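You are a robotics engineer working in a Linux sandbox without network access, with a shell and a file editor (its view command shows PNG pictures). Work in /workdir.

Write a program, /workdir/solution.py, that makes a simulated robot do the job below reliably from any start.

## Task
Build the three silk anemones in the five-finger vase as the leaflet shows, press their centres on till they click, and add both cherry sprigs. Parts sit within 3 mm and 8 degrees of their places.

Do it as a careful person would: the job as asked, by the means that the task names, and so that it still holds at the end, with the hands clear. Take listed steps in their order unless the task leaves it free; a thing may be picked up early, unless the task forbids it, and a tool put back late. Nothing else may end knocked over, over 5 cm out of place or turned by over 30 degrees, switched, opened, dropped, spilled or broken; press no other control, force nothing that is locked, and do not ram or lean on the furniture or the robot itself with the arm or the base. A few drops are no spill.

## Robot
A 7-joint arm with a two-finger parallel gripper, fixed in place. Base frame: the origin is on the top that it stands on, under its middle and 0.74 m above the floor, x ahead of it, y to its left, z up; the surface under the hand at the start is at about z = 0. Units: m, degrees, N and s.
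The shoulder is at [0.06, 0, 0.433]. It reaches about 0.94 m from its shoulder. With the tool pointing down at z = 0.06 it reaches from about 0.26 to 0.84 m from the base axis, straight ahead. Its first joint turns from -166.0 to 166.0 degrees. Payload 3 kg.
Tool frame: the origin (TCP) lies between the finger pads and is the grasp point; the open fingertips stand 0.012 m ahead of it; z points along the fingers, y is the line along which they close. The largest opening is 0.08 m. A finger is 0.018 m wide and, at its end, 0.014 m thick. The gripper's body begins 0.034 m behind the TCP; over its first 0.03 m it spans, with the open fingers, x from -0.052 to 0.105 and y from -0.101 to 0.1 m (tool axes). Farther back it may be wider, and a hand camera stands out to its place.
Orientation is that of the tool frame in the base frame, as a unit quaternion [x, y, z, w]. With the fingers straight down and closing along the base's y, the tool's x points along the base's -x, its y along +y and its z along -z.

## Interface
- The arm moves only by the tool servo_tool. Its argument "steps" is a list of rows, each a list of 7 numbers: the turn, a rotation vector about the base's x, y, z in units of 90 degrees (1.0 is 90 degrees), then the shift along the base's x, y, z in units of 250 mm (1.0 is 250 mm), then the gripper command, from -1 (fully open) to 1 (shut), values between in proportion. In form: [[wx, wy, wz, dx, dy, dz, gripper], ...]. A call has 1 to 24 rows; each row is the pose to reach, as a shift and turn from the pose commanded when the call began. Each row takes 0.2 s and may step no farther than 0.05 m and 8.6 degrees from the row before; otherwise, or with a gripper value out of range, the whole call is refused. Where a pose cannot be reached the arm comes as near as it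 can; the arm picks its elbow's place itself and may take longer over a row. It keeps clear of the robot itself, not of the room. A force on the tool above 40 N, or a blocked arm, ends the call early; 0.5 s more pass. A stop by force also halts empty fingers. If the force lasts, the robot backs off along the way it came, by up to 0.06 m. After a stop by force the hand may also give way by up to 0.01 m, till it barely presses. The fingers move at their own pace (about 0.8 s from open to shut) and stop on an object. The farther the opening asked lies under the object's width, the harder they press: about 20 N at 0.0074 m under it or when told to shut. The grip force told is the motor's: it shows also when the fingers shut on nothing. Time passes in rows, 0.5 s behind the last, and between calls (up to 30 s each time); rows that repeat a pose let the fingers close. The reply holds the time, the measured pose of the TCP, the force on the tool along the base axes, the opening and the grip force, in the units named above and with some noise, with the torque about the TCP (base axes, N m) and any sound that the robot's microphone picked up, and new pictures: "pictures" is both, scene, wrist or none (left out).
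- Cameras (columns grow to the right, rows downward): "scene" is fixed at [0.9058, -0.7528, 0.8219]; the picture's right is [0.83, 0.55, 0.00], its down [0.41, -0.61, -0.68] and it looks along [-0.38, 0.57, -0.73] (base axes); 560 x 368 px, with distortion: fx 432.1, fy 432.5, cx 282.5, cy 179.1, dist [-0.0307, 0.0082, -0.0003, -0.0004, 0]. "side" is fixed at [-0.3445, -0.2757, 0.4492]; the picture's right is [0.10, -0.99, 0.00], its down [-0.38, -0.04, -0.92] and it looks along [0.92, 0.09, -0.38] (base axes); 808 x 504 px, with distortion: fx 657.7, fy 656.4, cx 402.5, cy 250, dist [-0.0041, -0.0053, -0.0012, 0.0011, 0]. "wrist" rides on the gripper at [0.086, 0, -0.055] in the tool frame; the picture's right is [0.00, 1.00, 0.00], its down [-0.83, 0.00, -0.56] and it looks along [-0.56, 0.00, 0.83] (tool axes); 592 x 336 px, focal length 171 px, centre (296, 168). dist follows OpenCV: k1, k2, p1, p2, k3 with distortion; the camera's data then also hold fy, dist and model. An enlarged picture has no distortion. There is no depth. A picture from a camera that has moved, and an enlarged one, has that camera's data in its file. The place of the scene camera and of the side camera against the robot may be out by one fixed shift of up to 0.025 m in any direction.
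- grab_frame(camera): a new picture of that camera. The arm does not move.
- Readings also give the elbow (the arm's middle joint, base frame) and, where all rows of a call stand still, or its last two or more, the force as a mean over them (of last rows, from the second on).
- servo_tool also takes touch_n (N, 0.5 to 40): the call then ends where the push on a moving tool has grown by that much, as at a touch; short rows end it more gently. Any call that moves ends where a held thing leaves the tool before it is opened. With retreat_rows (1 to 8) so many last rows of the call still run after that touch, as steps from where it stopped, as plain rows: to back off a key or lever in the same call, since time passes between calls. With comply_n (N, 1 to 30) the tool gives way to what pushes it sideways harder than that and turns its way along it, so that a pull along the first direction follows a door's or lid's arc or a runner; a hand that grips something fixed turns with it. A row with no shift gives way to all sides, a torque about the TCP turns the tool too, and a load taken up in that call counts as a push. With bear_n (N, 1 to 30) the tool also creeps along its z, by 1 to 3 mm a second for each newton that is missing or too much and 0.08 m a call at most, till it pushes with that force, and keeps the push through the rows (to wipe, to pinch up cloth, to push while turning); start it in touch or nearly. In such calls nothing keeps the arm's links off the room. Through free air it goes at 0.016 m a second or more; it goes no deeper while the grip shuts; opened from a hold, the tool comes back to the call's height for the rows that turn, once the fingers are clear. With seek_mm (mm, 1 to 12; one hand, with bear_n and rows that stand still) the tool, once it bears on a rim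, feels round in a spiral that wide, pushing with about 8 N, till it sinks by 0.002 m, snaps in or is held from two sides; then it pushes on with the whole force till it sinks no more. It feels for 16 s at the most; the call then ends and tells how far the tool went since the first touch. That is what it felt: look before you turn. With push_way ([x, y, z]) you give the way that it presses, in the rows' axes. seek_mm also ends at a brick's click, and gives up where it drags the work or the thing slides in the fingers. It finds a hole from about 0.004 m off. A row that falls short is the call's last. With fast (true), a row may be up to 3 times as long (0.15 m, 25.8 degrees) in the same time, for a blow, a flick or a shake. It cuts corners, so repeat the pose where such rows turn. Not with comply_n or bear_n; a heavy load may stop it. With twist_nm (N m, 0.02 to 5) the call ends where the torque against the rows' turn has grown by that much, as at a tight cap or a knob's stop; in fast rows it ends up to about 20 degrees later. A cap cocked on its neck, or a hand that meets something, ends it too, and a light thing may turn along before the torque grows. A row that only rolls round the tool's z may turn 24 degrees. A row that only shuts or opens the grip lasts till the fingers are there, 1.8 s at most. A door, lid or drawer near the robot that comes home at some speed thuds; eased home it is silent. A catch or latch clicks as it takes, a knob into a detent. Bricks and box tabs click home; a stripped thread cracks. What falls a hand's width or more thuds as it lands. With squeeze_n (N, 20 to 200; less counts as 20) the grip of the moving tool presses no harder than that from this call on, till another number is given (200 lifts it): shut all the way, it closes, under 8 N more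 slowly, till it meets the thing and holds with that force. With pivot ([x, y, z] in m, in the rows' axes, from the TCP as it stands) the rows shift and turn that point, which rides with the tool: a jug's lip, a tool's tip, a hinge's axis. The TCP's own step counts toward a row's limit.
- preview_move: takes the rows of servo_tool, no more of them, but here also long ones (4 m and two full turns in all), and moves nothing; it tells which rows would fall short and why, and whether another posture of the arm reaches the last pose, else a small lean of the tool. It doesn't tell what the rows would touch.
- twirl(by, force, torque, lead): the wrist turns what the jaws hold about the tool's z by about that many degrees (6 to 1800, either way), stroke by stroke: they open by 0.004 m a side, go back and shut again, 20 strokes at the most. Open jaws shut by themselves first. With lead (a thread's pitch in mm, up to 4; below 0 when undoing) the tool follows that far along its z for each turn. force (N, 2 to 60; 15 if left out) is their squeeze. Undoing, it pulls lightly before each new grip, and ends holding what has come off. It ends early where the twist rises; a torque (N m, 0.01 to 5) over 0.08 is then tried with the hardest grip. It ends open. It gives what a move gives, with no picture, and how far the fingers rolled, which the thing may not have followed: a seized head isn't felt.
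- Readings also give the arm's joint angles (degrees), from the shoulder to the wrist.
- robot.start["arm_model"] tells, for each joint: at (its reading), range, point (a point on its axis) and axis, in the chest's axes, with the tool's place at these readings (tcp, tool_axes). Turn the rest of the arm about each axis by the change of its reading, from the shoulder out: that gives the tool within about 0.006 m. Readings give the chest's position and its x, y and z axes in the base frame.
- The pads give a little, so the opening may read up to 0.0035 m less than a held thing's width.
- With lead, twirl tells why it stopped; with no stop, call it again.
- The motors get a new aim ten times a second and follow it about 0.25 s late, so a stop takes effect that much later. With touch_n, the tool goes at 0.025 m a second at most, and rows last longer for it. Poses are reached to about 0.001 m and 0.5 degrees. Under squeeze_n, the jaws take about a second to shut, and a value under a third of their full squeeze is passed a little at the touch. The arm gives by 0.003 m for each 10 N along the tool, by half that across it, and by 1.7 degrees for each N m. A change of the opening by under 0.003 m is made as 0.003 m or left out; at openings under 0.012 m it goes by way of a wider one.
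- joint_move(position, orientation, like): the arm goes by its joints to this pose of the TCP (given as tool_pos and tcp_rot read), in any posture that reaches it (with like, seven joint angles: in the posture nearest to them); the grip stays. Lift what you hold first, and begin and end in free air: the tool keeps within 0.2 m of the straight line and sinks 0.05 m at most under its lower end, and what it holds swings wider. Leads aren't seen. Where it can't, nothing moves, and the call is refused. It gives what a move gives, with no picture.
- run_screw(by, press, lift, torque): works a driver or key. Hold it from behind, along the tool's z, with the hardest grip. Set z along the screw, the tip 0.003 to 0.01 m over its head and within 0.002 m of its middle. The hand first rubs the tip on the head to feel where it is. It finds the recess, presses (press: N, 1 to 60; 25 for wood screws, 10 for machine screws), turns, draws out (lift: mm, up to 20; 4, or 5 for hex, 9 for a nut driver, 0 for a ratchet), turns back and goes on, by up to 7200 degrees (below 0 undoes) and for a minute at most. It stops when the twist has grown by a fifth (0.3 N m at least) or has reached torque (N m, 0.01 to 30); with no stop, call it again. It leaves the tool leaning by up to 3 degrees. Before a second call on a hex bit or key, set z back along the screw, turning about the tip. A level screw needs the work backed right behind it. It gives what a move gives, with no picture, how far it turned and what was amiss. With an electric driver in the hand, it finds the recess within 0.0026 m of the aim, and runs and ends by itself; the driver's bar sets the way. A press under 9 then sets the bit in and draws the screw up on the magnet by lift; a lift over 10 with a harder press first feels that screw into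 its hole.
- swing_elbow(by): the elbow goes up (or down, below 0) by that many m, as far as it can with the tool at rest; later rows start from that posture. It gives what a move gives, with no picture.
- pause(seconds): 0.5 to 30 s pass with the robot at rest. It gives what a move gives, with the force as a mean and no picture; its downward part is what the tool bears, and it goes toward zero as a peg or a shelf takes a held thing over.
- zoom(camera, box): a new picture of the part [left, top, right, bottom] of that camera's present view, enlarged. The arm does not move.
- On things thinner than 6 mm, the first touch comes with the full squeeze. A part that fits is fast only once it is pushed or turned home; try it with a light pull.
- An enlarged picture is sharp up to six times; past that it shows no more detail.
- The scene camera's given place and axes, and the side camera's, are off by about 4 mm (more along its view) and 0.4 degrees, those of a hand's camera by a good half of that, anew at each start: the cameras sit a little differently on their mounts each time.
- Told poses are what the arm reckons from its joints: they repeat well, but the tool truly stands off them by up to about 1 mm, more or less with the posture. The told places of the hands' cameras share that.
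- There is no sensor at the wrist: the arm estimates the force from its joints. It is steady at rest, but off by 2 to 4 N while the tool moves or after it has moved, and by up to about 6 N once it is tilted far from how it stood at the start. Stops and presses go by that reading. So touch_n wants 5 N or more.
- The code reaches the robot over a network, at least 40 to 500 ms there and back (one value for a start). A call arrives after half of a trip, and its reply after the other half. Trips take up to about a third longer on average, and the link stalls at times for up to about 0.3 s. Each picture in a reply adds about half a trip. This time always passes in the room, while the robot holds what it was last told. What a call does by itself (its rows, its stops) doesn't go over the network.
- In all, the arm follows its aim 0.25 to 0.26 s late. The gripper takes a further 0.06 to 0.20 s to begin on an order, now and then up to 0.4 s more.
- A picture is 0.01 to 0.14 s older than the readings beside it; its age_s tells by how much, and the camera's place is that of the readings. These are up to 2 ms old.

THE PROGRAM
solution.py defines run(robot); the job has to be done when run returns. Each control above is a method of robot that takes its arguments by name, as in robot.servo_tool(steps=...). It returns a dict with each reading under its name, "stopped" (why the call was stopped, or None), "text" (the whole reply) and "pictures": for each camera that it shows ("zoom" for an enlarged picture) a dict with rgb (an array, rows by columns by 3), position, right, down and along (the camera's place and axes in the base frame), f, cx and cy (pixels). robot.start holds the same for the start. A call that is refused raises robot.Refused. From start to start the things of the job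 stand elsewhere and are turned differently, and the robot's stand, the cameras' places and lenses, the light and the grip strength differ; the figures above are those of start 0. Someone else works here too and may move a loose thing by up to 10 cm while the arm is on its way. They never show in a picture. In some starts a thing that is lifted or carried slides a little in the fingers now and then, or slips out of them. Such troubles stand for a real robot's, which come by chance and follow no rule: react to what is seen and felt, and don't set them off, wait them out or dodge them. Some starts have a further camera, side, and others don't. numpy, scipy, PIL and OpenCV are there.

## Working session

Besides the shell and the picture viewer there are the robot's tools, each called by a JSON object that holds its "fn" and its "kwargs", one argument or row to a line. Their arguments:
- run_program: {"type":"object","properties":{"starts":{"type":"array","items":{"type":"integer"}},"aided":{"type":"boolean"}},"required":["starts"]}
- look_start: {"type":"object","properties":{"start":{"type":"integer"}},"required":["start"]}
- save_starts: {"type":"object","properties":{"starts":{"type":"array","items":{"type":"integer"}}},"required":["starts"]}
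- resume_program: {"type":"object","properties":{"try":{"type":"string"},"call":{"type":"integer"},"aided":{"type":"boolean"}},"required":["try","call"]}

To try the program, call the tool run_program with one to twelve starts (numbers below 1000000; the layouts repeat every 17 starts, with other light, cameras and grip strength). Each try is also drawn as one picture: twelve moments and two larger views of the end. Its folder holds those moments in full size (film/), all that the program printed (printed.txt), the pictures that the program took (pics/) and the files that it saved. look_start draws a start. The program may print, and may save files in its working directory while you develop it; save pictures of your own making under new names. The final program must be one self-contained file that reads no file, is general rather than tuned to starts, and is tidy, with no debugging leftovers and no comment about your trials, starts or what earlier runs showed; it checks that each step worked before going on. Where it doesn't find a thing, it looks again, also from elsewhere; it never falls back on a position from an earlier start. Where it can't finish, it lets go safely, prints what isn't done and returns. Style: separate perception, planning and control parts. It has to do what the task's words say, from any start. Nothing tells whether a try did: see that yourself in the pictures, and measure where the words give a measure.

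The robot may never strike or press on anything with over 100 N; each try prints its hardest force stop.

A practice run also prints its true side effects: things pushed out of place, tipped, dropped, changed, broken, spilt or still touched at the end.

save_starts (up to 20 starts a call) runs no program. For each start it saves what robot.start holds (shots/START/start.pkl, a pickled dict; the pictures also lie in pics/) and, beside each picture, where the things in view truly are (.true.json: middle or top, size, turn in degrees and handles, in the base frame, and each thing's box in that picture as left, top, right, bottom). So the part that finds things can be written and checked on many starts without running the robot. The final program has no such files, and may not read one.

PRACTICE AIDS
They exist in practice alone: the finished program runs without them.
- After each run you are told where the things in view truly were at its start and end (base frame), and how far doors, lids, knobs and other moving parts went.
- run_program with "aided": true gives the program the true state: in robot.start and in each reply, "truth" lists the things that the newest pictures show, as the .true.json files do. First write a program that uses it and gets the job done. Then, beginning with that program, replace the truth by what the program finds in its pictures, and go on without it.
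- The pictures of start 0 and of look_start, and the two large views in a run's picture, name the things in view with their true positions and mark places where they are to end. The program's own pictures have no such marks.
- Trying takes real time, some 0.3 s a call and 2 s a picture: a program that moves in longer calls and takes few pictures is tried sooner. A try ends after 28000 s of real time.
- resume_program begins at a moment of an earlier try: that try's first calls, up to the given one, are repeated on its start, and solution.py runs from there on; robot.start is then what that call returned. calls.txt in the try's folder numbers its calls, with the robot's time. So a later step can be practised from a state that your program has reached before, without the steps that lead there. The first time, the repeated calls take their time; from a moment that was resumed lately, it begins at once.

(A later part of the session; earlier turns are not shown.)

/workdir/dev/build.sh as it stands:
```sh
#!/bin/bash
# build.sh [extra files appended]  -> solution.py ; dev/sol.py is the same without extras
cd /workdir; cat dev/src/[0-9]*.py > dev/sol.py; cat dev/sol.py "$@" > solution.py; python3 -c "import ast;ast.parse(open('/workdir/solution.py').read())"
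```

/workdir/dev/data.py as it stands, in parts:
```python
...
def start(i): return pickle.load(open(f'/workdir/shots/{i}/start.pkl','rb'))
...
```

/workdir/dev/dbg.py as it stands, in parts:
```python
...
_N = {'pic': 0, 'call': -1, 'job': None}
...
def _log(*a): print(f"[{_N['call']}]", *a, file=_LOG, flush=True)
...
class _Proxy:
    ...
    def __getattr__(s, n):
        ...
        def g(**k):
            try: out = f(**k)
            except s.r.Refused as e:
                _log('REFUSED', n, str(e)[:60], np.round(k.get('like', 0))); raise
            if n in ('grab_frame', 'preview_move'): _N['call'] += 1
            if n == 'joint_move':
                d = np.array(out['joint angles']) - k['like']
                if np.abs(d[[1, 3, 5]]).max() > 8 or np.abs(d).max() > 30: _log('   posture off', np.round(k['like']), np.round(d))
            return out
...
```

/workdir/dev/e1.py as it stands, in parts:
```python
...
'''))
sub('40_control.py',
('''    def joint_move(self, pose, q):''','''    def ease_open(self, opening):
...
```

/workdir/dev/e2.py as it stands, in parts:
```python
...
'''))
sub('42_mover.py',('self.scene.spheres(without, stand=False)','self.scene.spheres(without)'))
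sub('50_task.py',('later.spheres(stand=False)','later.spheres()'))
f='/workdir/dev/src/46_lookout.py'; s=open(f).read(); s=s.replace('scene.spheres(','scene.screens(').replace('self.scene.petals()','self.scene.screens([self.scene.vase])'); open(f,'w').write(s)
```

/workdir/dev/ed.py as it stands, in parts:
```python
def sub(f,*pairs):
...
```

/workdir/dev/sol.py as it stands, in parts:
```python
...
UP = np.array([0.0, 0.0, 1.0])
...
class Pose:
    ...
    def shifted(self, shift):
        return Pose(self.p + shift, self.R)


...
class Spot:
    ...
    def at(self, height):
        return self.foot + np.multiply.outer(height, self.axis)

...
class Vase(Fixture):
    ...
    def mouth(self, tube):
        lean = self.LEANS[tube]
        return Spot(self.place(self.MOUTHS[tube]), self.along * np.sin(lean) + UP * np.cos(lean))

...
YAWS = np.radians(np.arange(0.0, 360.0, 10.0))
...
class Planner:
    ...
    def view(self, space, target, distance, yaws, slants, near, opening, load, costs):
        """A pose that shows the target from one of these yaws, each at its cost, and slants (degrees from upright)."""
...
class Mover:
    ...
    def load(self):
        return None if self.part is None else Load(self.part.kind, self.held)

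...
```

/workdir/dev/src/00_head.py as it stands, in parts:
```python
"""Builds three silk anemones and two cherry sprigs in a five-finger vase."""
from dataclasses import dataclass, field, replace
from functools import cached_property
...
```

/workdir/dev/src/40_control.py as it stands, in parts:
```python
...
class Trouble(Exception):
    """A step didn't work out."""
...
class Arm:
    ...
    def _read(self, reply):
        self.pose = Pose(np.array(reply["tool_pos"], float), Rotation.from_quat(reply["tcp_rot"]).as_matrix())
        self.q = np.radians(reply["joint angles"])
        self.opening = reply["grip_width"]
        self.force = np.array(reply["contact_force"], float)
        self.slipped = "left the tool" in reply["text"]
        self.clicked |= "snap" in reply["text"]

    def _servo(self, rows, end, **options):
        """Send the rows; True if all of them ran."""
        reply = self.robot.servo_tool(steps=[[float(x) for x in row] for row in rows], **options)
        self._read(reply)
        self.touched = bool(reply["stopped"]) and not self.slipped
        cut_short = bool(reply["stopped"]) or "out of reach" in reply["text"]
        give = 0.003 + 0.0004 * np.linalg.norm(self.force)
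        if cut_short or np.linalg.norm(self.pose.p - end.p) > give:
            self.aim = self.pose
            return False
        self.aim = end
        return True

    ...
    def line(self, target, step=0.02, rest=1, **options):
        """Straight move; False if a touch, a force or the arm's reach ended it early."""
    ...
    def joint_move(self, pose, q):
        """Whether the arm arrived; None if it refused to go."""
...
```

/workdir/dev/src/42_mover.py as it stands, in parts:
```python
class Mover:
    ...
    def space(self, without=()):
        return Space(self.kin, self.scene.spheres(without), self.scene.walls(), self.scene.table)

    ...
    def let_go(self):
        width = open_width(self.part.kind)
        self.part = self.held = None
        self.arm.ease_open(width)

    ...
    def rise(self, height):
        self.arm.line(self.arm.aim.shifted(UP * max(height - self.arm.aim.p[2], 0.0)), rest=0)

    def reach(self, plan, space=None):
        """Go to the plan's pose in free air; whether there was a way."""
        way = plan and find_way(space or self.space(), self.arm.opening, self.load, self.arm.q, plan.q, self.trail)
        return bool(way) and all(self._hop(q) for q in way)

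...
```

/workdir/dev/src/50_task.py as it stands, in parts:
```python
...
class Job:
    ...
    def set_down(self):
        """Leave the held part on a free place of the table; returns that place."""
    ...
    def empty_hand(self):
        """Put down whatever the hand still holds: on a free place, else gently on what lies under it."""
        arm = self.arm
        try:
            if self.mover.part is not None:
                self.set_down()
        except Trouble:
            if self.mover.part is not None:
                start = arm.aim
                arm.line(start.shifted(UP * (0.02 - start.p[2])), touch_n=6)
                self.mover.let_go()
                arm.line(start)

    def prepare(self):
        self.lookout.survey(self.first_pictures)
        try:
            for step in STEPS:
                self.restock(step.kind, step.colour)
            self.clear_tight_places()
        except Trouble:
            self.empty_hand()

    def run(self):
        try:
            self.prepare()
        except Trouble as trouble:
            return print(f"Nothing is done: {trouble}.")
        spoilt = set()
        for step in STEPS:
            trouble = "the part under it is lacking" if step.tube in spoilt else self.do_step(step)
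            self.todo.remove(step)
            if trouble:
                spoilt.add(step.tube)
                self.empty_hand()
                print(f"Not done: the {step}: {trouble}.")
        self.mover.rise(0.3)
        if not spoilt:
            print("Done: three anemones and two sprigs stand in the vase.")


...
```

```bash
cd /workdir && cat dev/src/26_parts.py; cat dev/shim.py
```

```text
def rod_edges(picture, spot, pieces, low, **traits):
    """The silhouette of convex pieces on one axis, from a height up; each piece has a weight."""
    edges = []
    for outline, weight in pieces:
        if outline[-1][0] > low + 0.002:
            cut = ((low, outline[0][1]),) + outline[1:] if outline[0][0] < low else outline
            edge = outline_edge(picture, spot, cut, **traits)
            keep = (edge.points - spot.foot) @ spot.axis > (low + 0.0005 if low else -1)
            for other, _ in pieces:
                if other is not outline and other[-1][0] > low + 0.002:
                    keep &= ~covered(picture, edge.points, spot, other)
            edges.append(replace(edge.only(keep), weight=weight))
    return edges


def foot_edge(picture, kind, spot):
    """The end of a rod, as far as it shows past the rod's wider top."""
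    top, traits = (kind.outline[2:], {"darker": True}) if kind is SPRIG else (kind.outline[1:], {"colour": "green"})
    edge = circle_edge(picture, spot, 0.0005, SHAFT_RADIUS, 36, **traits)
    down = unit(picture.project(spot.foot) - picture.project(spot.at(0.01)))
    edge = replace(edge.only(edge.normals @ down > 0.4), weight=0.4)
    return edge.only(~covered(picture, edge.points, spot, top) & ~picture.behind_hand(edge.points))


def foot_shows(picture, kind, spot, blockers):
    edge = foot_edge(picture, kind, spot)
    edge = edge.only(~hidden_by(blockers, picture.eye, edge.points))
    if edge.weight < 0.2 or not picture.inside(picture.project(edge.points), 3).all():
        return False
    found, strength = nearest_steps(picture, edge, 1.5)
    if edge.colour:
        strength *= 1 - picture.sample(picture.colour(edge.colour), found + 4 * edge.normals)
    return strength.mean() > 0.45


def stick_edges(picture, part, spot):
    """The edges of a stem or a sprig; where it stands in a hole, that hole's rim is one of them."""
    kind = part.kind
    if part.sunk:
        end = circle_edge(picture, spot, part.sunk, Rack.BORE_RADIUS, 24, darker=True, weight=0.5)
        end = end.only(~covered(picture, end.points, spot, ((part.sunk, SHAFT_RADIUS), (0.06, SHAFT_RADIUS)), 0.0)
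                       & ~covered(picture, end.points, spot, kind.outline[2:], 0.002))
    else:
        end = foot_edge(picture, kind, spot)
    if kind in STEMS:
        shaft, collar, pin = ((0, SHAFT_RADIUS), kind.outline[1]), kind.outline[1:4], kind.outline[4:]
        return [end] + rod_edges(picture, spot, [(shaft, 0.35), (collar, 0.3), (pin, 0.35)], part.sunk, colour="green")
    head = outline_edge(picture, spot, kind.outline[2:], colour="pink", weight=0.3, rough=True)
    shaft = rod_edges(picture, spot, [(((0, 0.0037), (0.066, SHAFT_RADIUS)), 0.9)], part.sunk, darker=True)[0]
    return [end, head, shaft.only(~covered(picture, shaft.points, spot, kind.outline[2:], 0.003))]


def centre_edges(picture, spot):
    """Its string of gold beads, and its dark outline away from them."""
    beads = circle_edge(picture, spot, BEADS_HEIGHT, BEADS_RADIUS, 48, colour="gold", beads=True, weight=0.7)
    body = outline_edge(picture, spot, CENTRE.outline, darker=True, weight=0.8)
    heights = (body.points - spot.foot) @ spot.axis
    return [beads.only(~hidden_by(balls(spot.at(np.array([0.006, 0.0115])), 0.0085), picture.eye, beads.points)),
            body.only((heights < 0.006) | (heights > 0.0145)), replace(body, rough=True, weight=0.3)]


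def part_edges(picture, part, spot):
    """The edges of a part at this spot."""
    kind = part.kind
    if kind in RODS:
        return stick_edges(picture, part, spot)
    if kind is CENTRE:
        return centre_edges(picture, spot)
    facing = unit(picture.eye - spot.foot) @ spot.axis
    weight = min(1, 2 * abs(facing))
    hole = circle_edge(picture, spot, kind.rise if facing > 0 else COUNTERSINK, HOLE_RADIUS, 24,
                       darker=True, weight=0.4 * weight)
    if kind is CALYX and facing < -0.4:
        return [circle_edge(picture, spot, *kind.outline[1], 64, colour="green", weight=0.4), hole,
                circle_edge(picture, spot, 0.0, HOLE_RADIUS + COUNTERSINK, 32, weight=0.2)]
    if kind is CALYX:
        rim = (circle_edge(picture, spot, kind.rise, 0.0135, 64) if facing > 0.4
               else outline_edge(picture, spot, kind.outline))
        return [replace(rim, colour="green", weight=0.6), hole]
    hub = circle_edge(picture, spot, kind.rise if facing > 0 else 0.0, HUB_RADIUS, 48, weight=0.6 * weight)
    petals = outline_edge(picture, spot, [(height - 0.001, radius - 0.001) for height, radius in kind.outline[1:]],
                          colour=part.colour if part.colour in COLOURS else "plain", weight=0.6, rough=True)
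    return [petals] + [edge.only(seen_through(picture, edge.points, spot, kind.height - 0.001, kind.radius - 0.001)
                                 | (facing < 0)) for edge in (hub, hole)]


def fit_part(part, pictures, frame, spread, radius, blockers=()):
    """Where the pictures show the part, and the fit."""
    fit = Fit(lambda picture, move: part_edges(picture, part, part.spot.in_base(move)),
              pictures, frame, spread, blockers=blockers).run(radius)
    return part.spot.in_base(fit.move), fit


def fit_resting(part, picture, radius, blockers):
    """Fit a part on the table or in the rack; a rod that has dropped back into its hole may lean there."""
    upright = part.spot.axis[2] > 0.9
    lean, spin = 1.5 if part.sunk else 0.0, 0.0 if upright else 4.0
    frame = Pose(part.spot.at(part.sunk) if upright else part.middle, np.eye(3))

    def fit_at(spot):
        return fit_part(replace(part, spot=spot), [picture], frame, [radius / 2, radius / 2, 0.0002, lean, lean, spin],
                        radius, blockers)
    first = fit_at(part.spot)
    if not part.sunk or first[1].support > 0.6:
        return first
    axes = unit(UP + heading(YAWS[::4]) * np.tan(np.radians(Rack.LEAN)))
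    best = max((fit_at(Spot(frame.p - axis * part.sunk, axis)) for axis in axes), key=lambda found: found[1].score)
    return best if best[1].score > first[1].score + 0.15 else first


def blossoms_show(picture, spot):
    """Whether a sprig's head shows at this spot; from above it hides the shaft."""
    return np.mean(picture.colour_at("pink", circle(spot.at(0.1), spot.axis, 0.006, 16), 0.0)) > 0.4


def fit_from(part, start, picture, spread, radius, blockers=()):
    """Fit a held part, beginning with it at this spot."""
    fit = Fit(lambda picture, move: part_edges(picture, part, start.in_base(move)), [picture], picture.tool, spread,
              blockers=blockers)
    fit.search(radius).refine((9, 7, 6, 5, 4, 3, 2.5, 2))
    return start.in_base(fit.move), fit


def swung(spot, tool, roll, swing):
    """The spot turned between the fingers by these degrees."""
    R = turn(tool.R @ np.radians([roll, swing, 0]))
    return spot.in_base(Pose(tool.p - R @ tool.p, R))


def slid(kind, spot, picture, length):
    """A held rod slid down by this length and swung so that its foot shows at the same place."""
    sight, grip = unit(spot.foot - picture.eye), spot.at(kind.hold)
    foot = spot.foot + sight * length / max(-sight @ spot.axis, 0.3)
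    return Spot(foot, unit(grip - foot))


def fit_held_rod(part, picture, blockers):
    """The nearest swing at which the rod's foot shows; a stem's collar then tells how far it has slid."""
    def sound(found):
        return found[1].support > SURE and foot_shows(picture, part.kind, found[0], blockers)
    first = fit_part(part, [picture], picture.tool, [0.001, 0.0007, 0.001, 1.5, 2, 0], 0.005, blockers)
    others = (fit_from(part, swung(part.spot, picture.tool, 0, swing), picture, [0.002, 0.002, 0.004, 3, 3, 0], 0.004,
                       blockers) for size in range(0, 28, 3) for swing in {size, -size})
    spot, fit = best = next(filter(sound, chain([first], others)), first)
    if part.kind in STEMS and fit.support < 0.8:
        for length in (-0.008, -0.004, 0.004, 0.008, 0.012, 0.016):
            other = fit_from(part, slid(part.kind, spot, picture, length), picture, [0.001] * 3 + [1, 1, 0], 0.002,
                             blockers)
            if sound(other) and other[1].support > max(fit.support + 0.12, best[1].support):
                best = other
    return best


def fit_held(part, picture, blockers):
    """Where the part sits in the fingers; it may have slid or swung since it was last seen."""
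    if part.kind in RODS:
        return fit_held_rod(part, picture, blockers)
    spot, best = fit_part(part, [picture], picture.tool, [0.002, 0.0007, 0.001, 1.5, 4, 0], 0.005)
    score = best.score + 0.06
    for roll, swing in [(roll, swing) for swing in (0, -16, 16, -32, 32) for roll in (0, -12, 12)]:
        if best.support > 0.72:
            break
        other, fit = fit_from(part, swung(part.spot, picture.tool, roll, swing), picture,
                              [0.005, 0.002, 0.005, 12, 12, 0], 0.012)
        if fit.score - 0.002 * abs(swing) > score:
            spot, best, score = other, fit, fit.score - 0.002 * abs(swing)
    return spot, best


def shaft_share(part, picture, points, blockers):
    """The share of these places at which a rod like this one shows; a half if they are out of sight."""
    points = points[~picture.behind_hand(points, 0.0015) & ~hidden_by(blockers, picture.eye, points)
                    & picture.inside(picture.project(points))]
    if len(points) < 3:
        return 0.5
    if part.kind in STEMS:
        return np.mean(picture.colour_at("green", points) > 0.4)
    side = unit(np.cross(part.spot.axis, picture.eye - points[0])) * 0.0065
    middle, left, right, bark = (picture.sample(picture.tones, picture.project(where))[:, 2] for where in (
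        points, points - side, points + side, part.spot.at(part.sunk + np.linspace(0.002, 0.03, 15))))
    stands_out = (middle < np.minimum(left, right) - 0.15) | (middle < np.maximum(left, right) - 0.6)
    return np.mean(stands_out & (middle < np.percentile(bark, 80) + 0.25) | (picture.colour_at("pink", points) > 0.4))


def still_held(part, picture, blockers):
    """False where the picture shows that the held part has left its spot: a rod has to end where it should."""
    if part.kind in RODS:
        end, axis = part.spot.at(part.sunk), part.spot.axis
        beyond = unit(np.cross(axis, np.cross(picture.eye - end, axis)))
        own, past = (shaft_share(part, picture, segment(end + way * near, end + way * far, 0.0007), blockers)
                     for way, near, far in ((axis, 0.002, 0.012), (beyond, 0.0075, 0.011)))
        _log("SHOWN", own, past)
        return own >= 0.5 >= past
    spot, fit = fit_part(part, [picture], picture.tool, [0.002, 0.001, 0.001, 3, 4, 0], 0.005)
    return fit.support > 0.3 and np.linalg.norm(np.cross(spot.foot - part.spot.foot, part.spot.axis)) < 0.003


def fit_mouth(mouth, pictures, radius, blockers=()):
    fit = Fit(lambda picture, move: mouth_edges(picture, mouth.in_base(move)), pictures,
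              Pose(mouth.foot, np.eye(3)), [radius / 2, radius / 2, 0.0002, 0, 0, 0], blockers=blockers).run(radius)
    return mouth.in_base(fit.move), fit


def fit_pin(stack, pictures, radius, blockers=()):
    """Fit the stem by its pin and by the topmost of the parts on it."""
    stem, top = stack[0], stack[-1]

    def edges_of(picture, move):
        spot = stem.spot.in_base(move)
        if top is stem:
            return part_edges(picture, stem, spot)
        pin = stem.kind.outline[4:]
        low = (top.spot.at(top.kind.rise) - stem.spot.foot) @ stem.spot.axis
        edges = rod_edges(picture, spot, [(pin, 1.0)], low, colour="green")
        return edges + [replace(edge, weight=edge.weight * 0.5).only(~covered(picture, edge.points, spot, pin))
                        for edge in part_edges(picture, top, top.spot.in_base(move))]
    frame = Pose(stem.spot.at(stem.sunk), frame_about(stem.spot.axis))
    spread = [radius / 4, radius / 4, 0.0003, 0.7, 0.7, 0]
    return max((Fit(edges_of, pictures, frame, spread, blockers=blockers).run(reach) for reach in (radius, radius / 3)),
               key=lambda fit: fit.support)


def sits_home(part, stack, pictures, blockers):
    """Whether the pictures show the part at its spot on top of the stack, or in the empty tube."""
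    if part.kind is SPRIG:
        return all(blossoms_show(picture, part.spot) for picture in pictures)
    frame = Pose(part.spot.at(part.sunk), frame_about(part.spot.axis))
    if part.kind in STEMS:
        return fit_part(part, pictures, frame, [0.0005, 0.0005, 0.002, 1, 1, 0], 0.006, blockers)[1].support > 0.35
    stem, bare = stack[0], part.kind is not CENTRE

    def edges_of(picture, move):
        return [edge.only(~(bare & covered(picture, edge.points, stem.spot, stem.kind.outline[4:])))
                for edge in part_edges(picture, part, part.spot.in_base(move))]
    aside = 0.0004 * len(pictures)
    fit = Fit(edges_of, pictures, frame, [aside, aside, 0.004, 2, 2, 0], blockers=blockers).run(0.006)
    spot = part.spot.in_base(fit.move)
    height = (spot.foot - part.spot.foot) @ part.spot.axis
    _log("SEAT", part, round(height * 1000, 2), angle_between(spot.axis, part.spot.axis).round(1), round(fit.support, 2))
    return (fit.support > 0.35 and angle_between(spot.axis, part.spot.axis) < 10
            and (abs(height) < 0.0023 if bare else -0.004 < height < 0.008))


def resting_spots(kind, place, pictures):
    """The ways in which a part that shows at this place may lie there, the likeliest first."""
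    if kind in RODS:
        seen_at, test = (0.092, ("bark", 0.005, 0.06)) if kind is SPRIG else (kind.height / 2, ("green", 0.01, 0.11))
        spots = [Spot(place + UP * 0.006 - axis * seen_at, axis) for axis in heading(np.radians(range(0, 360, 4)))]
        evidence = np.array([rod_evidence(pictures, spot, *test) for spot in spots])
        evidence = ndimage.gaussian_filter1d(evidence, 1.5, mode="wrap")
        peaks = np.flatnonzero(evidence == ndimage.maximum_filter1d(evidence, 15, mode="wrap"))
        return [Spot(spots[i].at(slide), spots[i].axis)
                for i in peaks[np.argsort(-evidence[peaks])[:2]] for slide in (0.0, -0.022, 0.022)]
    tilts, sides = (np.radians([40, 75, 105, 140]), YAWS[::4]) if kind in RINGS else ([np.pi / 2], YAWS[::2])
    axes = [UP, -UP] + [UP * np.cos(tilt) + side * np.sin(tilt) for tilt in tilts for side in heading(sides)]
    return [resting(kind, place, axis) for axis in axes]


def resting(kind, middle, axis):
    """The spot at which the part lies on the table with its middle over a place."""
    lowest = min(height * axis[2] - radius * np.hypot(*axis[:2]) for height, radius in kind.outline)
    return Spot((middle - axis * kind.height / 2) * [1, 1, 0] - UP * lowest, axis)


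def petals_match(ring, pictures):
    """Whether petals of the ring's colour reach as far as its rim, and no farther."""
    def share(grow):
        rim = circle(ring.spot.at(ring.kind.height - 0.002), ring.spot.axis, ring.kind.radius + grow, 24)
        return np.mean([picture.sample(likeness(picture, ring.colour), picture.project(rim)) for picture in pictures])
    return share(-0.005) > 0.45 > share(0.004)


def fit_fallen(kind, colour, spots, pictures, blockers):
    """The part as it lies, fitted from the best of several first guesses; None if none holds.

    Each picture rates a fit by itself, as views from different postures differ by a millimetre or two.
    """
    found, score, tilt = None, 0.3, 6 if kind in RODS else 12
    for start in spots:
        part = Part(kind, colour, start)
        frame = Pose(part.middle, np.eye(3))
        fit = fit_part(part, pictures, frame, [0.008] * 3 + [tilt] * 3, 0.016, blockers)[1]
        part.spot = start.in_base(fit.refine((6, 5, 4, 3, 2.5, 2)).move)
        views = [fit_part(part, [picture], frame, [0.001] * 3 + [2] * 3, 0.003, blockers)[1] for picture in pictures]
        lowest = part.spheres()[:, 2].min()
        rating = np.mean([view.score for view in views]) - 30 * max(lowest - 0.003, -0.002 - lowest, 0.0)
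        if (rating > score and min(view.support for view in views) > 0.25
                and (kind not in RINGS or petals_match(part, pictures))):
            found, score = part, rating
        if score > 0.75:
            break
    if found and kind not in RODS and found.spheres()[:, 2].min() < 0.003:
        axis = found.spot.axis
        found.spot = resting(kind, found.middle, UP * np.sign(axis[2]) if abs(axis[2]) > 0.985 else axis)
    _log("FALLEN", kind.name, found and (found.middle * 1000, found.spot.axis), round(score, 2))
    return found


# ======================================================================================
# Perception: what is known of the room
# ======================================================================================

@dataclass
class Scene:
    table: Table = None
    vase: Vase = None
    rack: Rack = None
    leaflet: Leaflet = None
    loose: list = field(default_factory=list)
    stacks: list = field(default_factory=lambda: [[] for _ in range(5)])   # what each tube holds, from below

    @property
    def parts(self):
        return self.loose + [part for stack in self.stacks for part in stack]

    @property
    def known(self):
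        return all(thing is not None for thing in (self.vase, self.rack, self.leaflet))

    def stock(self, kind, colour):
        return [part for part in self.loose if part.kind is kind and part.colour == colour]

    def spheres(self, without=()):
        things = [thing for thing in [self.vase, self.rack, self.leaflet] + self.parts
                  if thing is not None and not any(thing is other for other in without)]
        return np.vstack([thing.spheres() for thing in things])

    def screens(self, without=()):
        """What may hide a thing from the camera."""
        return np.vstack([robot_stand(), self.spheres(without) + [0, 0, 0, 0.001]])

    def walls(self):
        """The room's walls run along the table behind the leaflet and past the end it stands at."""
        table = self.table
        along, across, _ = np.sign(table.local(self.leaflet.middle + self.leaflet.across * Leaflet.DEPTH))
        plate = np.array(STAND)[CORNERS, np.arange(3)]
        end = max(Table.HALF[0] + 0.07, (along * table.local(plate)[:, 0]).max() + 0.03)
        return [(table.share(0, across), -across * table.across),
                (table.place([along * end, 0, 0]), -along * table.along)]

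    def entry(self, tube):
        """What the next part of this tube goes to first: the mouth, or the tip of the stem's pin."""
        stack = self.stacks[tube]
        return Spot(stack[0].spot.at(stack[0].kind.height), stack[0].spot.axis) if stack else self.vase.mouth(tube)

    def seat(self, tube, kind):
        """Where the next part of this tube belongs."""
        stack = self.stacks[tube]
        if not stack:
            mouth = self.vase.mouth(tube)
            return Spot(mouth.at(-Vase.DEPTH), mouth.axis)
        stem = stack[0]
        below = sum(part.kind.rise + part.kind.play for part in stack)
        return Spot(stem.spot.at(stem.kind.height - PIN_LENGTH + below + kind.play), stem.spot.axis)

    def move_stack(self, tube, move):
        for part in self.stacks[tube]:
            part.spot = part.spot.in_base(move)

    def move_vase(self, vase):
        """The vase is the same either way round; it keeps the nearer of the two headings."""
        self.vase = self.vase or vase
        spin = turn(UP * ((vase.yaw - self.vase.yaw + np.pi / 2) % np.pi - np.pi / 2))
        move = Pose(vase.middle - spin @ self.vase.middle, spin)
        self.vase = Vase(vase.middle, self.vase.yaw + rotvec_of(spin)[2])
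        for tube in range(5):
            self.move_stack(tube, move)


class _Shim:
    """A resumed robot whose start holds a wrist picture."""
    def __init__(s, r):
        s.r, s.start = r, dict(r.start)
        s.start["pictures"] = {c: r.grab_frame(camera=c)["pictures"][c] for c in ("scene", "wrist")}
    def __getattr__(s, n): return getattr(s.r, n)
```

```bash
cd /workdir && grep -H "blocked\|would meet" runs/0*/log.txt | cut -c1-250 | head -20; echo; grep -l "leant" runs/0[45]*/log.txt; grep -c "" runs/059_start130/log.txt; tail -3 runs/059_start130/log.txt | cut -c1-300
```

```text
runs/015_start5/log.txt:[54]    ~ stops so far: 1 | stopped: the arm was blocked (arm near the robot's body); the commanded pose is now the measured one F [-0.2  0.7 -0.6]
runs/015_start5/log.txt:[56]    ~ stops so far: 2 | stopped: the arm was blocked (arm near the robot's body); the commanded pose is now the measured one F [-0.3  1.1  0.4]
runs/015_start5/log.txt:[58]    ~ stops so far: 3 | stopped: the arm was blocked (arm near the robot's body); the commanded pose is now the measured one F [ 0.   1.5 -1.5]
runs/015_start5/log.txt:[60]    ~ stops so far: 4 | stopped: the arm was blocked (arm near the robot's body); the commanded pose is now the measured one F [-0.5  1.9 -1.4]
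runs/015_start5/log.txt:[62]    ~ stops so far: 5 | stopped: the arm was blocked (arm near the robot's body); the commanded pose is now the measured one F [-0.1  1.4 -0.7]
runs/015_start5/log.txt:[64]    ~ stops so far: 6 | stopped: the arm was blocked (arm near the robot's body); the commanded pose is now the measured one F [-0.5  1.4 -0.6]
runs/015_start5/log.txt:[66]    ~ stops so far: 7 | stopped: the arm was blocked (arm near the robot's body); the commanded pose is now the measured one F [ 1.   0.5 -1.1]
runs/015_start5/log.txt:[68]    ~ stops so far: 8 | stopped: the arm was blocked (arm near the robot's body); the commanded pose is now the measured one F [-0.2  0.8 -1. ]
runs/030_start18/log.txt:[252]    ~ out of reach, approached as far as the arm can: row 2 (row 2: the arm would meet the robot's body; short by 0.014 m and 0.0 degrees) F [-1.   1.1  0.5]
runs/030_start18/log.txt:[270]    ~ out of reach, approached as far as the arm can: row 1 (row 1: the arm would meet the robot's body; short by 0.001 m and 4.0 degrees) F [0.1 1.2 0.5]
runs/030_start18/log.txt:[273]    ~ out of reach, approached as far as the arm can: row 1 (row 1: the arm would meet the robot's body; short by 0.001 m and 3.0 degrees) F [-0.5  3.1  1.1]
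runs/030_start18/log.txt:[280]    ~ out of reach, approached as far as the arm can: row 2 (row 2: the arm would meet the robot's body; short by 0.014 m and 0.0 degrees) F [-1.   0.4  1.7]
runs/030_start18/log.txt:[294]    ~ out of reach, approached as far as the arm can: row 1 (row 1: the arm would meet the robot's body; short by 0.001 m and 3.0 degrees) F [-0.3  0.8 -0.8]
runs/030_start18/log.txt:[303]    ~ out of reach, approached as far as the arm can: row 2 (row 2: the arm would meet the robot's body; short by 0.013 m and 0.0 degrees) F [0.  1.6 2.1]
runs/030_start18/log.txt:[320]    ~ out of reach, approached as far as the arm can: row 1 (row 1: the arm would meet the robot's body; short by 0.001 m and 5.0 degrees) F [-1.1  2.7  1.9]
runs/030_start18/log.txt:[322]    ~ out of reach, approached as far as the arm can: row 1 (row 1: the arm would meet the robot's body; short by 0.001 m and 3.0 degrees) F [-1.7  1.3  0.5]
runs/030_start18/log.txt:[329]    ~ out of reach, approached as far as the arm can: row 2 (row 2: the arm would meet the robot's body; short by 0.013 m and 0.0 degrees) F [-1.5  0.1  0. ]
runs/030_start18/log.txt:[347]    ~ out of reach, approached as far as the arm can: row 1 (row 1: the arm would meet the robot's body; short by 0.001 m and 4.0 degrees) F [-0.7  1.8 -0.4]
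runs/030_start18/log.txt:[351]    ~ out of reach, approached as far as the arm can: row 1 (row 1: the arm would meet the robot's body; short by 0.001 m and 4.0 degrees) F [-0.8  1.3  0. ]
runs/030_start18/log.txt:[358]    ~ out of reach, approached as far as the arm can: row 2 (row 2: the arm would meet the robot's body; short by 0.013 m and 0.0 degrees) F [-1.   1.1 -0.8]

runs/041_start21/log.txt
runs/059_start128/log.txt
405
[844] DEPTH sprig 3 12.4 12.3
[845] SHOWN 1.0 0.0
[849]    ~ out of reach, approached as far as the arm can: row 1 (row 1: the arm would meet the robot's body; short by 0.004 m and 0.0 degrees) F [ 0.   1.5 -1.6]
```

```bash
cd /workdir && sed -n '606,616p' runs/059_start128/calls.txt | cut -c1-400; python3 - <<'E'
import pickle,numpy as np
s=pickle.load(open('/workdir/shots/0/start.pkl','rb'))
print(np.array(s['arm_model']['range']))
E
```

```text
606 710.9 s joint_move
607 712.6 s joint_move
608 714.2 s joint_move
609 714.3 s zoom
610 717.9 s servo_tool
611 719.2 s servo_tool
612 722.4 s servo_tool
613 725.3 s joint_move
614 727.9 s joint_move
615 728.0 s zoom
616 730.6 s servo_tool
[[-164.  164.]
 [ -99.   99.]
 [-164.  164.]
 [   6.  174.]
 [-164.  164.]
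 [ -33.  179.]
 [-209.  119.]]
```

```bash
cd /workdir/dev && cat src/00_head.py && python3 - <<'E'
from ed import sub
sub('40_control.py',
('''        """Send the rows; True if all of them ran."""
        reply = self.robot.servo_tool(steps=[[float(x) for x in row] for row in rows], **options)
        self._read(reply)
''','''        """Send the rows; True if all of them ran."""
        before = self.pose, self.q
        reply = self.robot.servo_tool(steps=[[float(x) for x in row] for row in rows], **options)
        self._read(reply)
        if "arm was blocked" in reply["text"]:
            self.joint_move(*before)
            raise Trouble("the arm is blocked")
'''))
sub('42_mover.py',
('''    def reach(self, plan, space=None):''','''    def withdraw(self):
        """Take the hand well away from the flowers."""
        arm, yaws = self.arm, YAWS[::2]
        if not self.reach(self.planner.view(self.space(), self.scene.vase.mouth(2).at(0.1), 0.3, yaws, (35, 25, 45),
                                            arm.q, arm.opening, self.load, np.zeros(len(yaws)))):
            self.rise(0.3)

    def reach(self, plan, space=None):'''))
sub('50_task.py',
(('''        arm = self.arm
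        try:
            if self.mover.part is not None:
                self.set_down()''','''    def prepare(self):'''),
'''        arm, mover = self.arm, self.mover
        with suppress(Trouble):
            if mover.part is not None:
                self.set_down()
        with suppress(Trouble):
            if mover.part is not None:
                start = arm.aim
                arm.line(start.shifted(UP * (0.02 - start.p[2])), touch_n=6)
                mover.let_go()
                arm.line(start)

'''),
('''        self.mover.rise(0.3)
        if not spoilt:''','''        with suppress(Trouble):
            self.mover.withdraw()
        if not spoilt:'''))
sub('00_head.py',('from dataclasses','from contextlib import suppress\nfrom dataclasses'))
sub('/workdir/dev/dbg.py',
('''            if n == 'joint_move':
''','''            if n == 'servo_tool' and _N.get('last'):
                a, b = _N['last'], out
                de, dp = (np.linalg.norm(np.subtract(a[x], b[x])) for x in ('elbow', 'tool_pos'))
                if de > dp + 0.04: _log('   !! elbow swung', round(de, 3), round(dp, 3), np.round(a['joint angles']), np.round(b['joint angles']))
            if 'elbow' in out: _N['last'] = {x: out[x] for x in ('elbow', 'tool_pos', 'joint angles')}
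            if n == 'joint_move':
'''))
E
python3 mkres.py 059_start128 604
```

```text
"""Builds three silk anemones and two cherry sprigs in a five-finger vase."""
from dataclasses import dataclass, field, replace
from functools import cached_property
from itertools import chain, product

import cv2
import numpy as np
from scipy import ndimage
from scipy.optimize import minimize
from scipy.sparse.csgraph import dijkstra
from scipy.spatial import cKDTree
from scipy.spatial.distance import cdist
from scipy.spatial.transform import Rotation
```

{"fn": "resume_program", "kwargs": {
  "try": "059_start128",
  "call": 604,
  "aided": true
}}

```text
start 128: the program ran to its end; ended at 762 s after 45 calls; force stops 0; side effects: none; picture: runs/062_start128/film.png
truly, at the start (base frame, m): five-finger vase middle [0.439, -0.241, 0.04], turned -9.0 degrees; short flower stem middle [0.092, -0.161, 0.065], turned -1.0 degrees; calyx middle [0.285, -0.36, 0.005], turned 35.0 degrees; large petal ring middle [0.672, -0.285, 0.009], turned 131.0 degrees; small petal ring middle [0.796, -0.104, 0.008], turned 151.0 degrees; long flower stem middle [0.224, -0.163, 0.083], turned -1.0 degrees; calyx middle [0.284, -0.303, 0.005], turned 5.0 degrees; large petal ring middle [0.79, -0.262, 0.009], turned -111.0 degrees; small petal ring middle [0.576, -0.402, 0.008], turned -72.0 degrees; short flower stem middle [0.136, -0.161, 0.065], turned -1.0 degrees; calyx middle [0.339, -0.116, 0.005], turned 26.0 degrees; large petal ring middle [0.393, -0.367, 0.009], turned -87.0 degrees; small petal ring middle [0.423, -0.075, 0.008], turned -43.0 degrees; cherry blossom sprig middle [0.268, -0.164, 0.063], turned -1.0 degrees; cherry blossom sprig middle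 [0.18, -0.162, 0.063], turned -1.0 degrees; flower centre middle [0.233, -0.03, 0.01], turned -40.0 degrees
truly, at the end (base frame, m): five-finger vase middle [0.439, -0.241, 0.04], turned -9.0 degrees; short flower stem middle [0.53, -0.256, 0.106], turned 73.0 degrees; calyx middle [0.336, -0.224, 0.142], turned 99.0 degrees; large petal ring middle [0.545, -0.258, 0.156], turned 100.0 degrees; small petal ring middle [0.546, -0.258, 0.158], turned 150.0 degrees; long flower stem middle [0.439, -0.241, 0.126], turned -2.0 degrees; calyx middle [0.541, -0.257, 0.142], turned 23.0 degrees; large petal ring middle [0.439, -0.241, 0.196], turned -150.0 degrees; small petal ring middle [0.439, -0.241, 0.199], turned -61.0 degrees; short flower stem middle [0.347, -0.226, 0.106], turned -9.0 degrees; calyx middle [0.439, -0.24, 0.182], turned 36.0 degrees; large petal ring middle [0.332, -0.223, 0.155], turned -39.0 degrees; small petal ring middle [0.331, -0.224, 0.158], turned -61.0 degrees; cherry blossom sprig middle [0.393, -0.234, 0.105], turned 21.0 degrees; cherry blossom sprig middle [0.484, -0.249, 0.105], turned 21.0 degrees; flower centre middle [0.439, -0.241, 0.206], turned -100.0 degrees
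Done: three anemones and two sprigs stand in the vase.
```

```bash
cd /workdir && dev/build.sh dev/dbg.py
```

```text
(no output)
```

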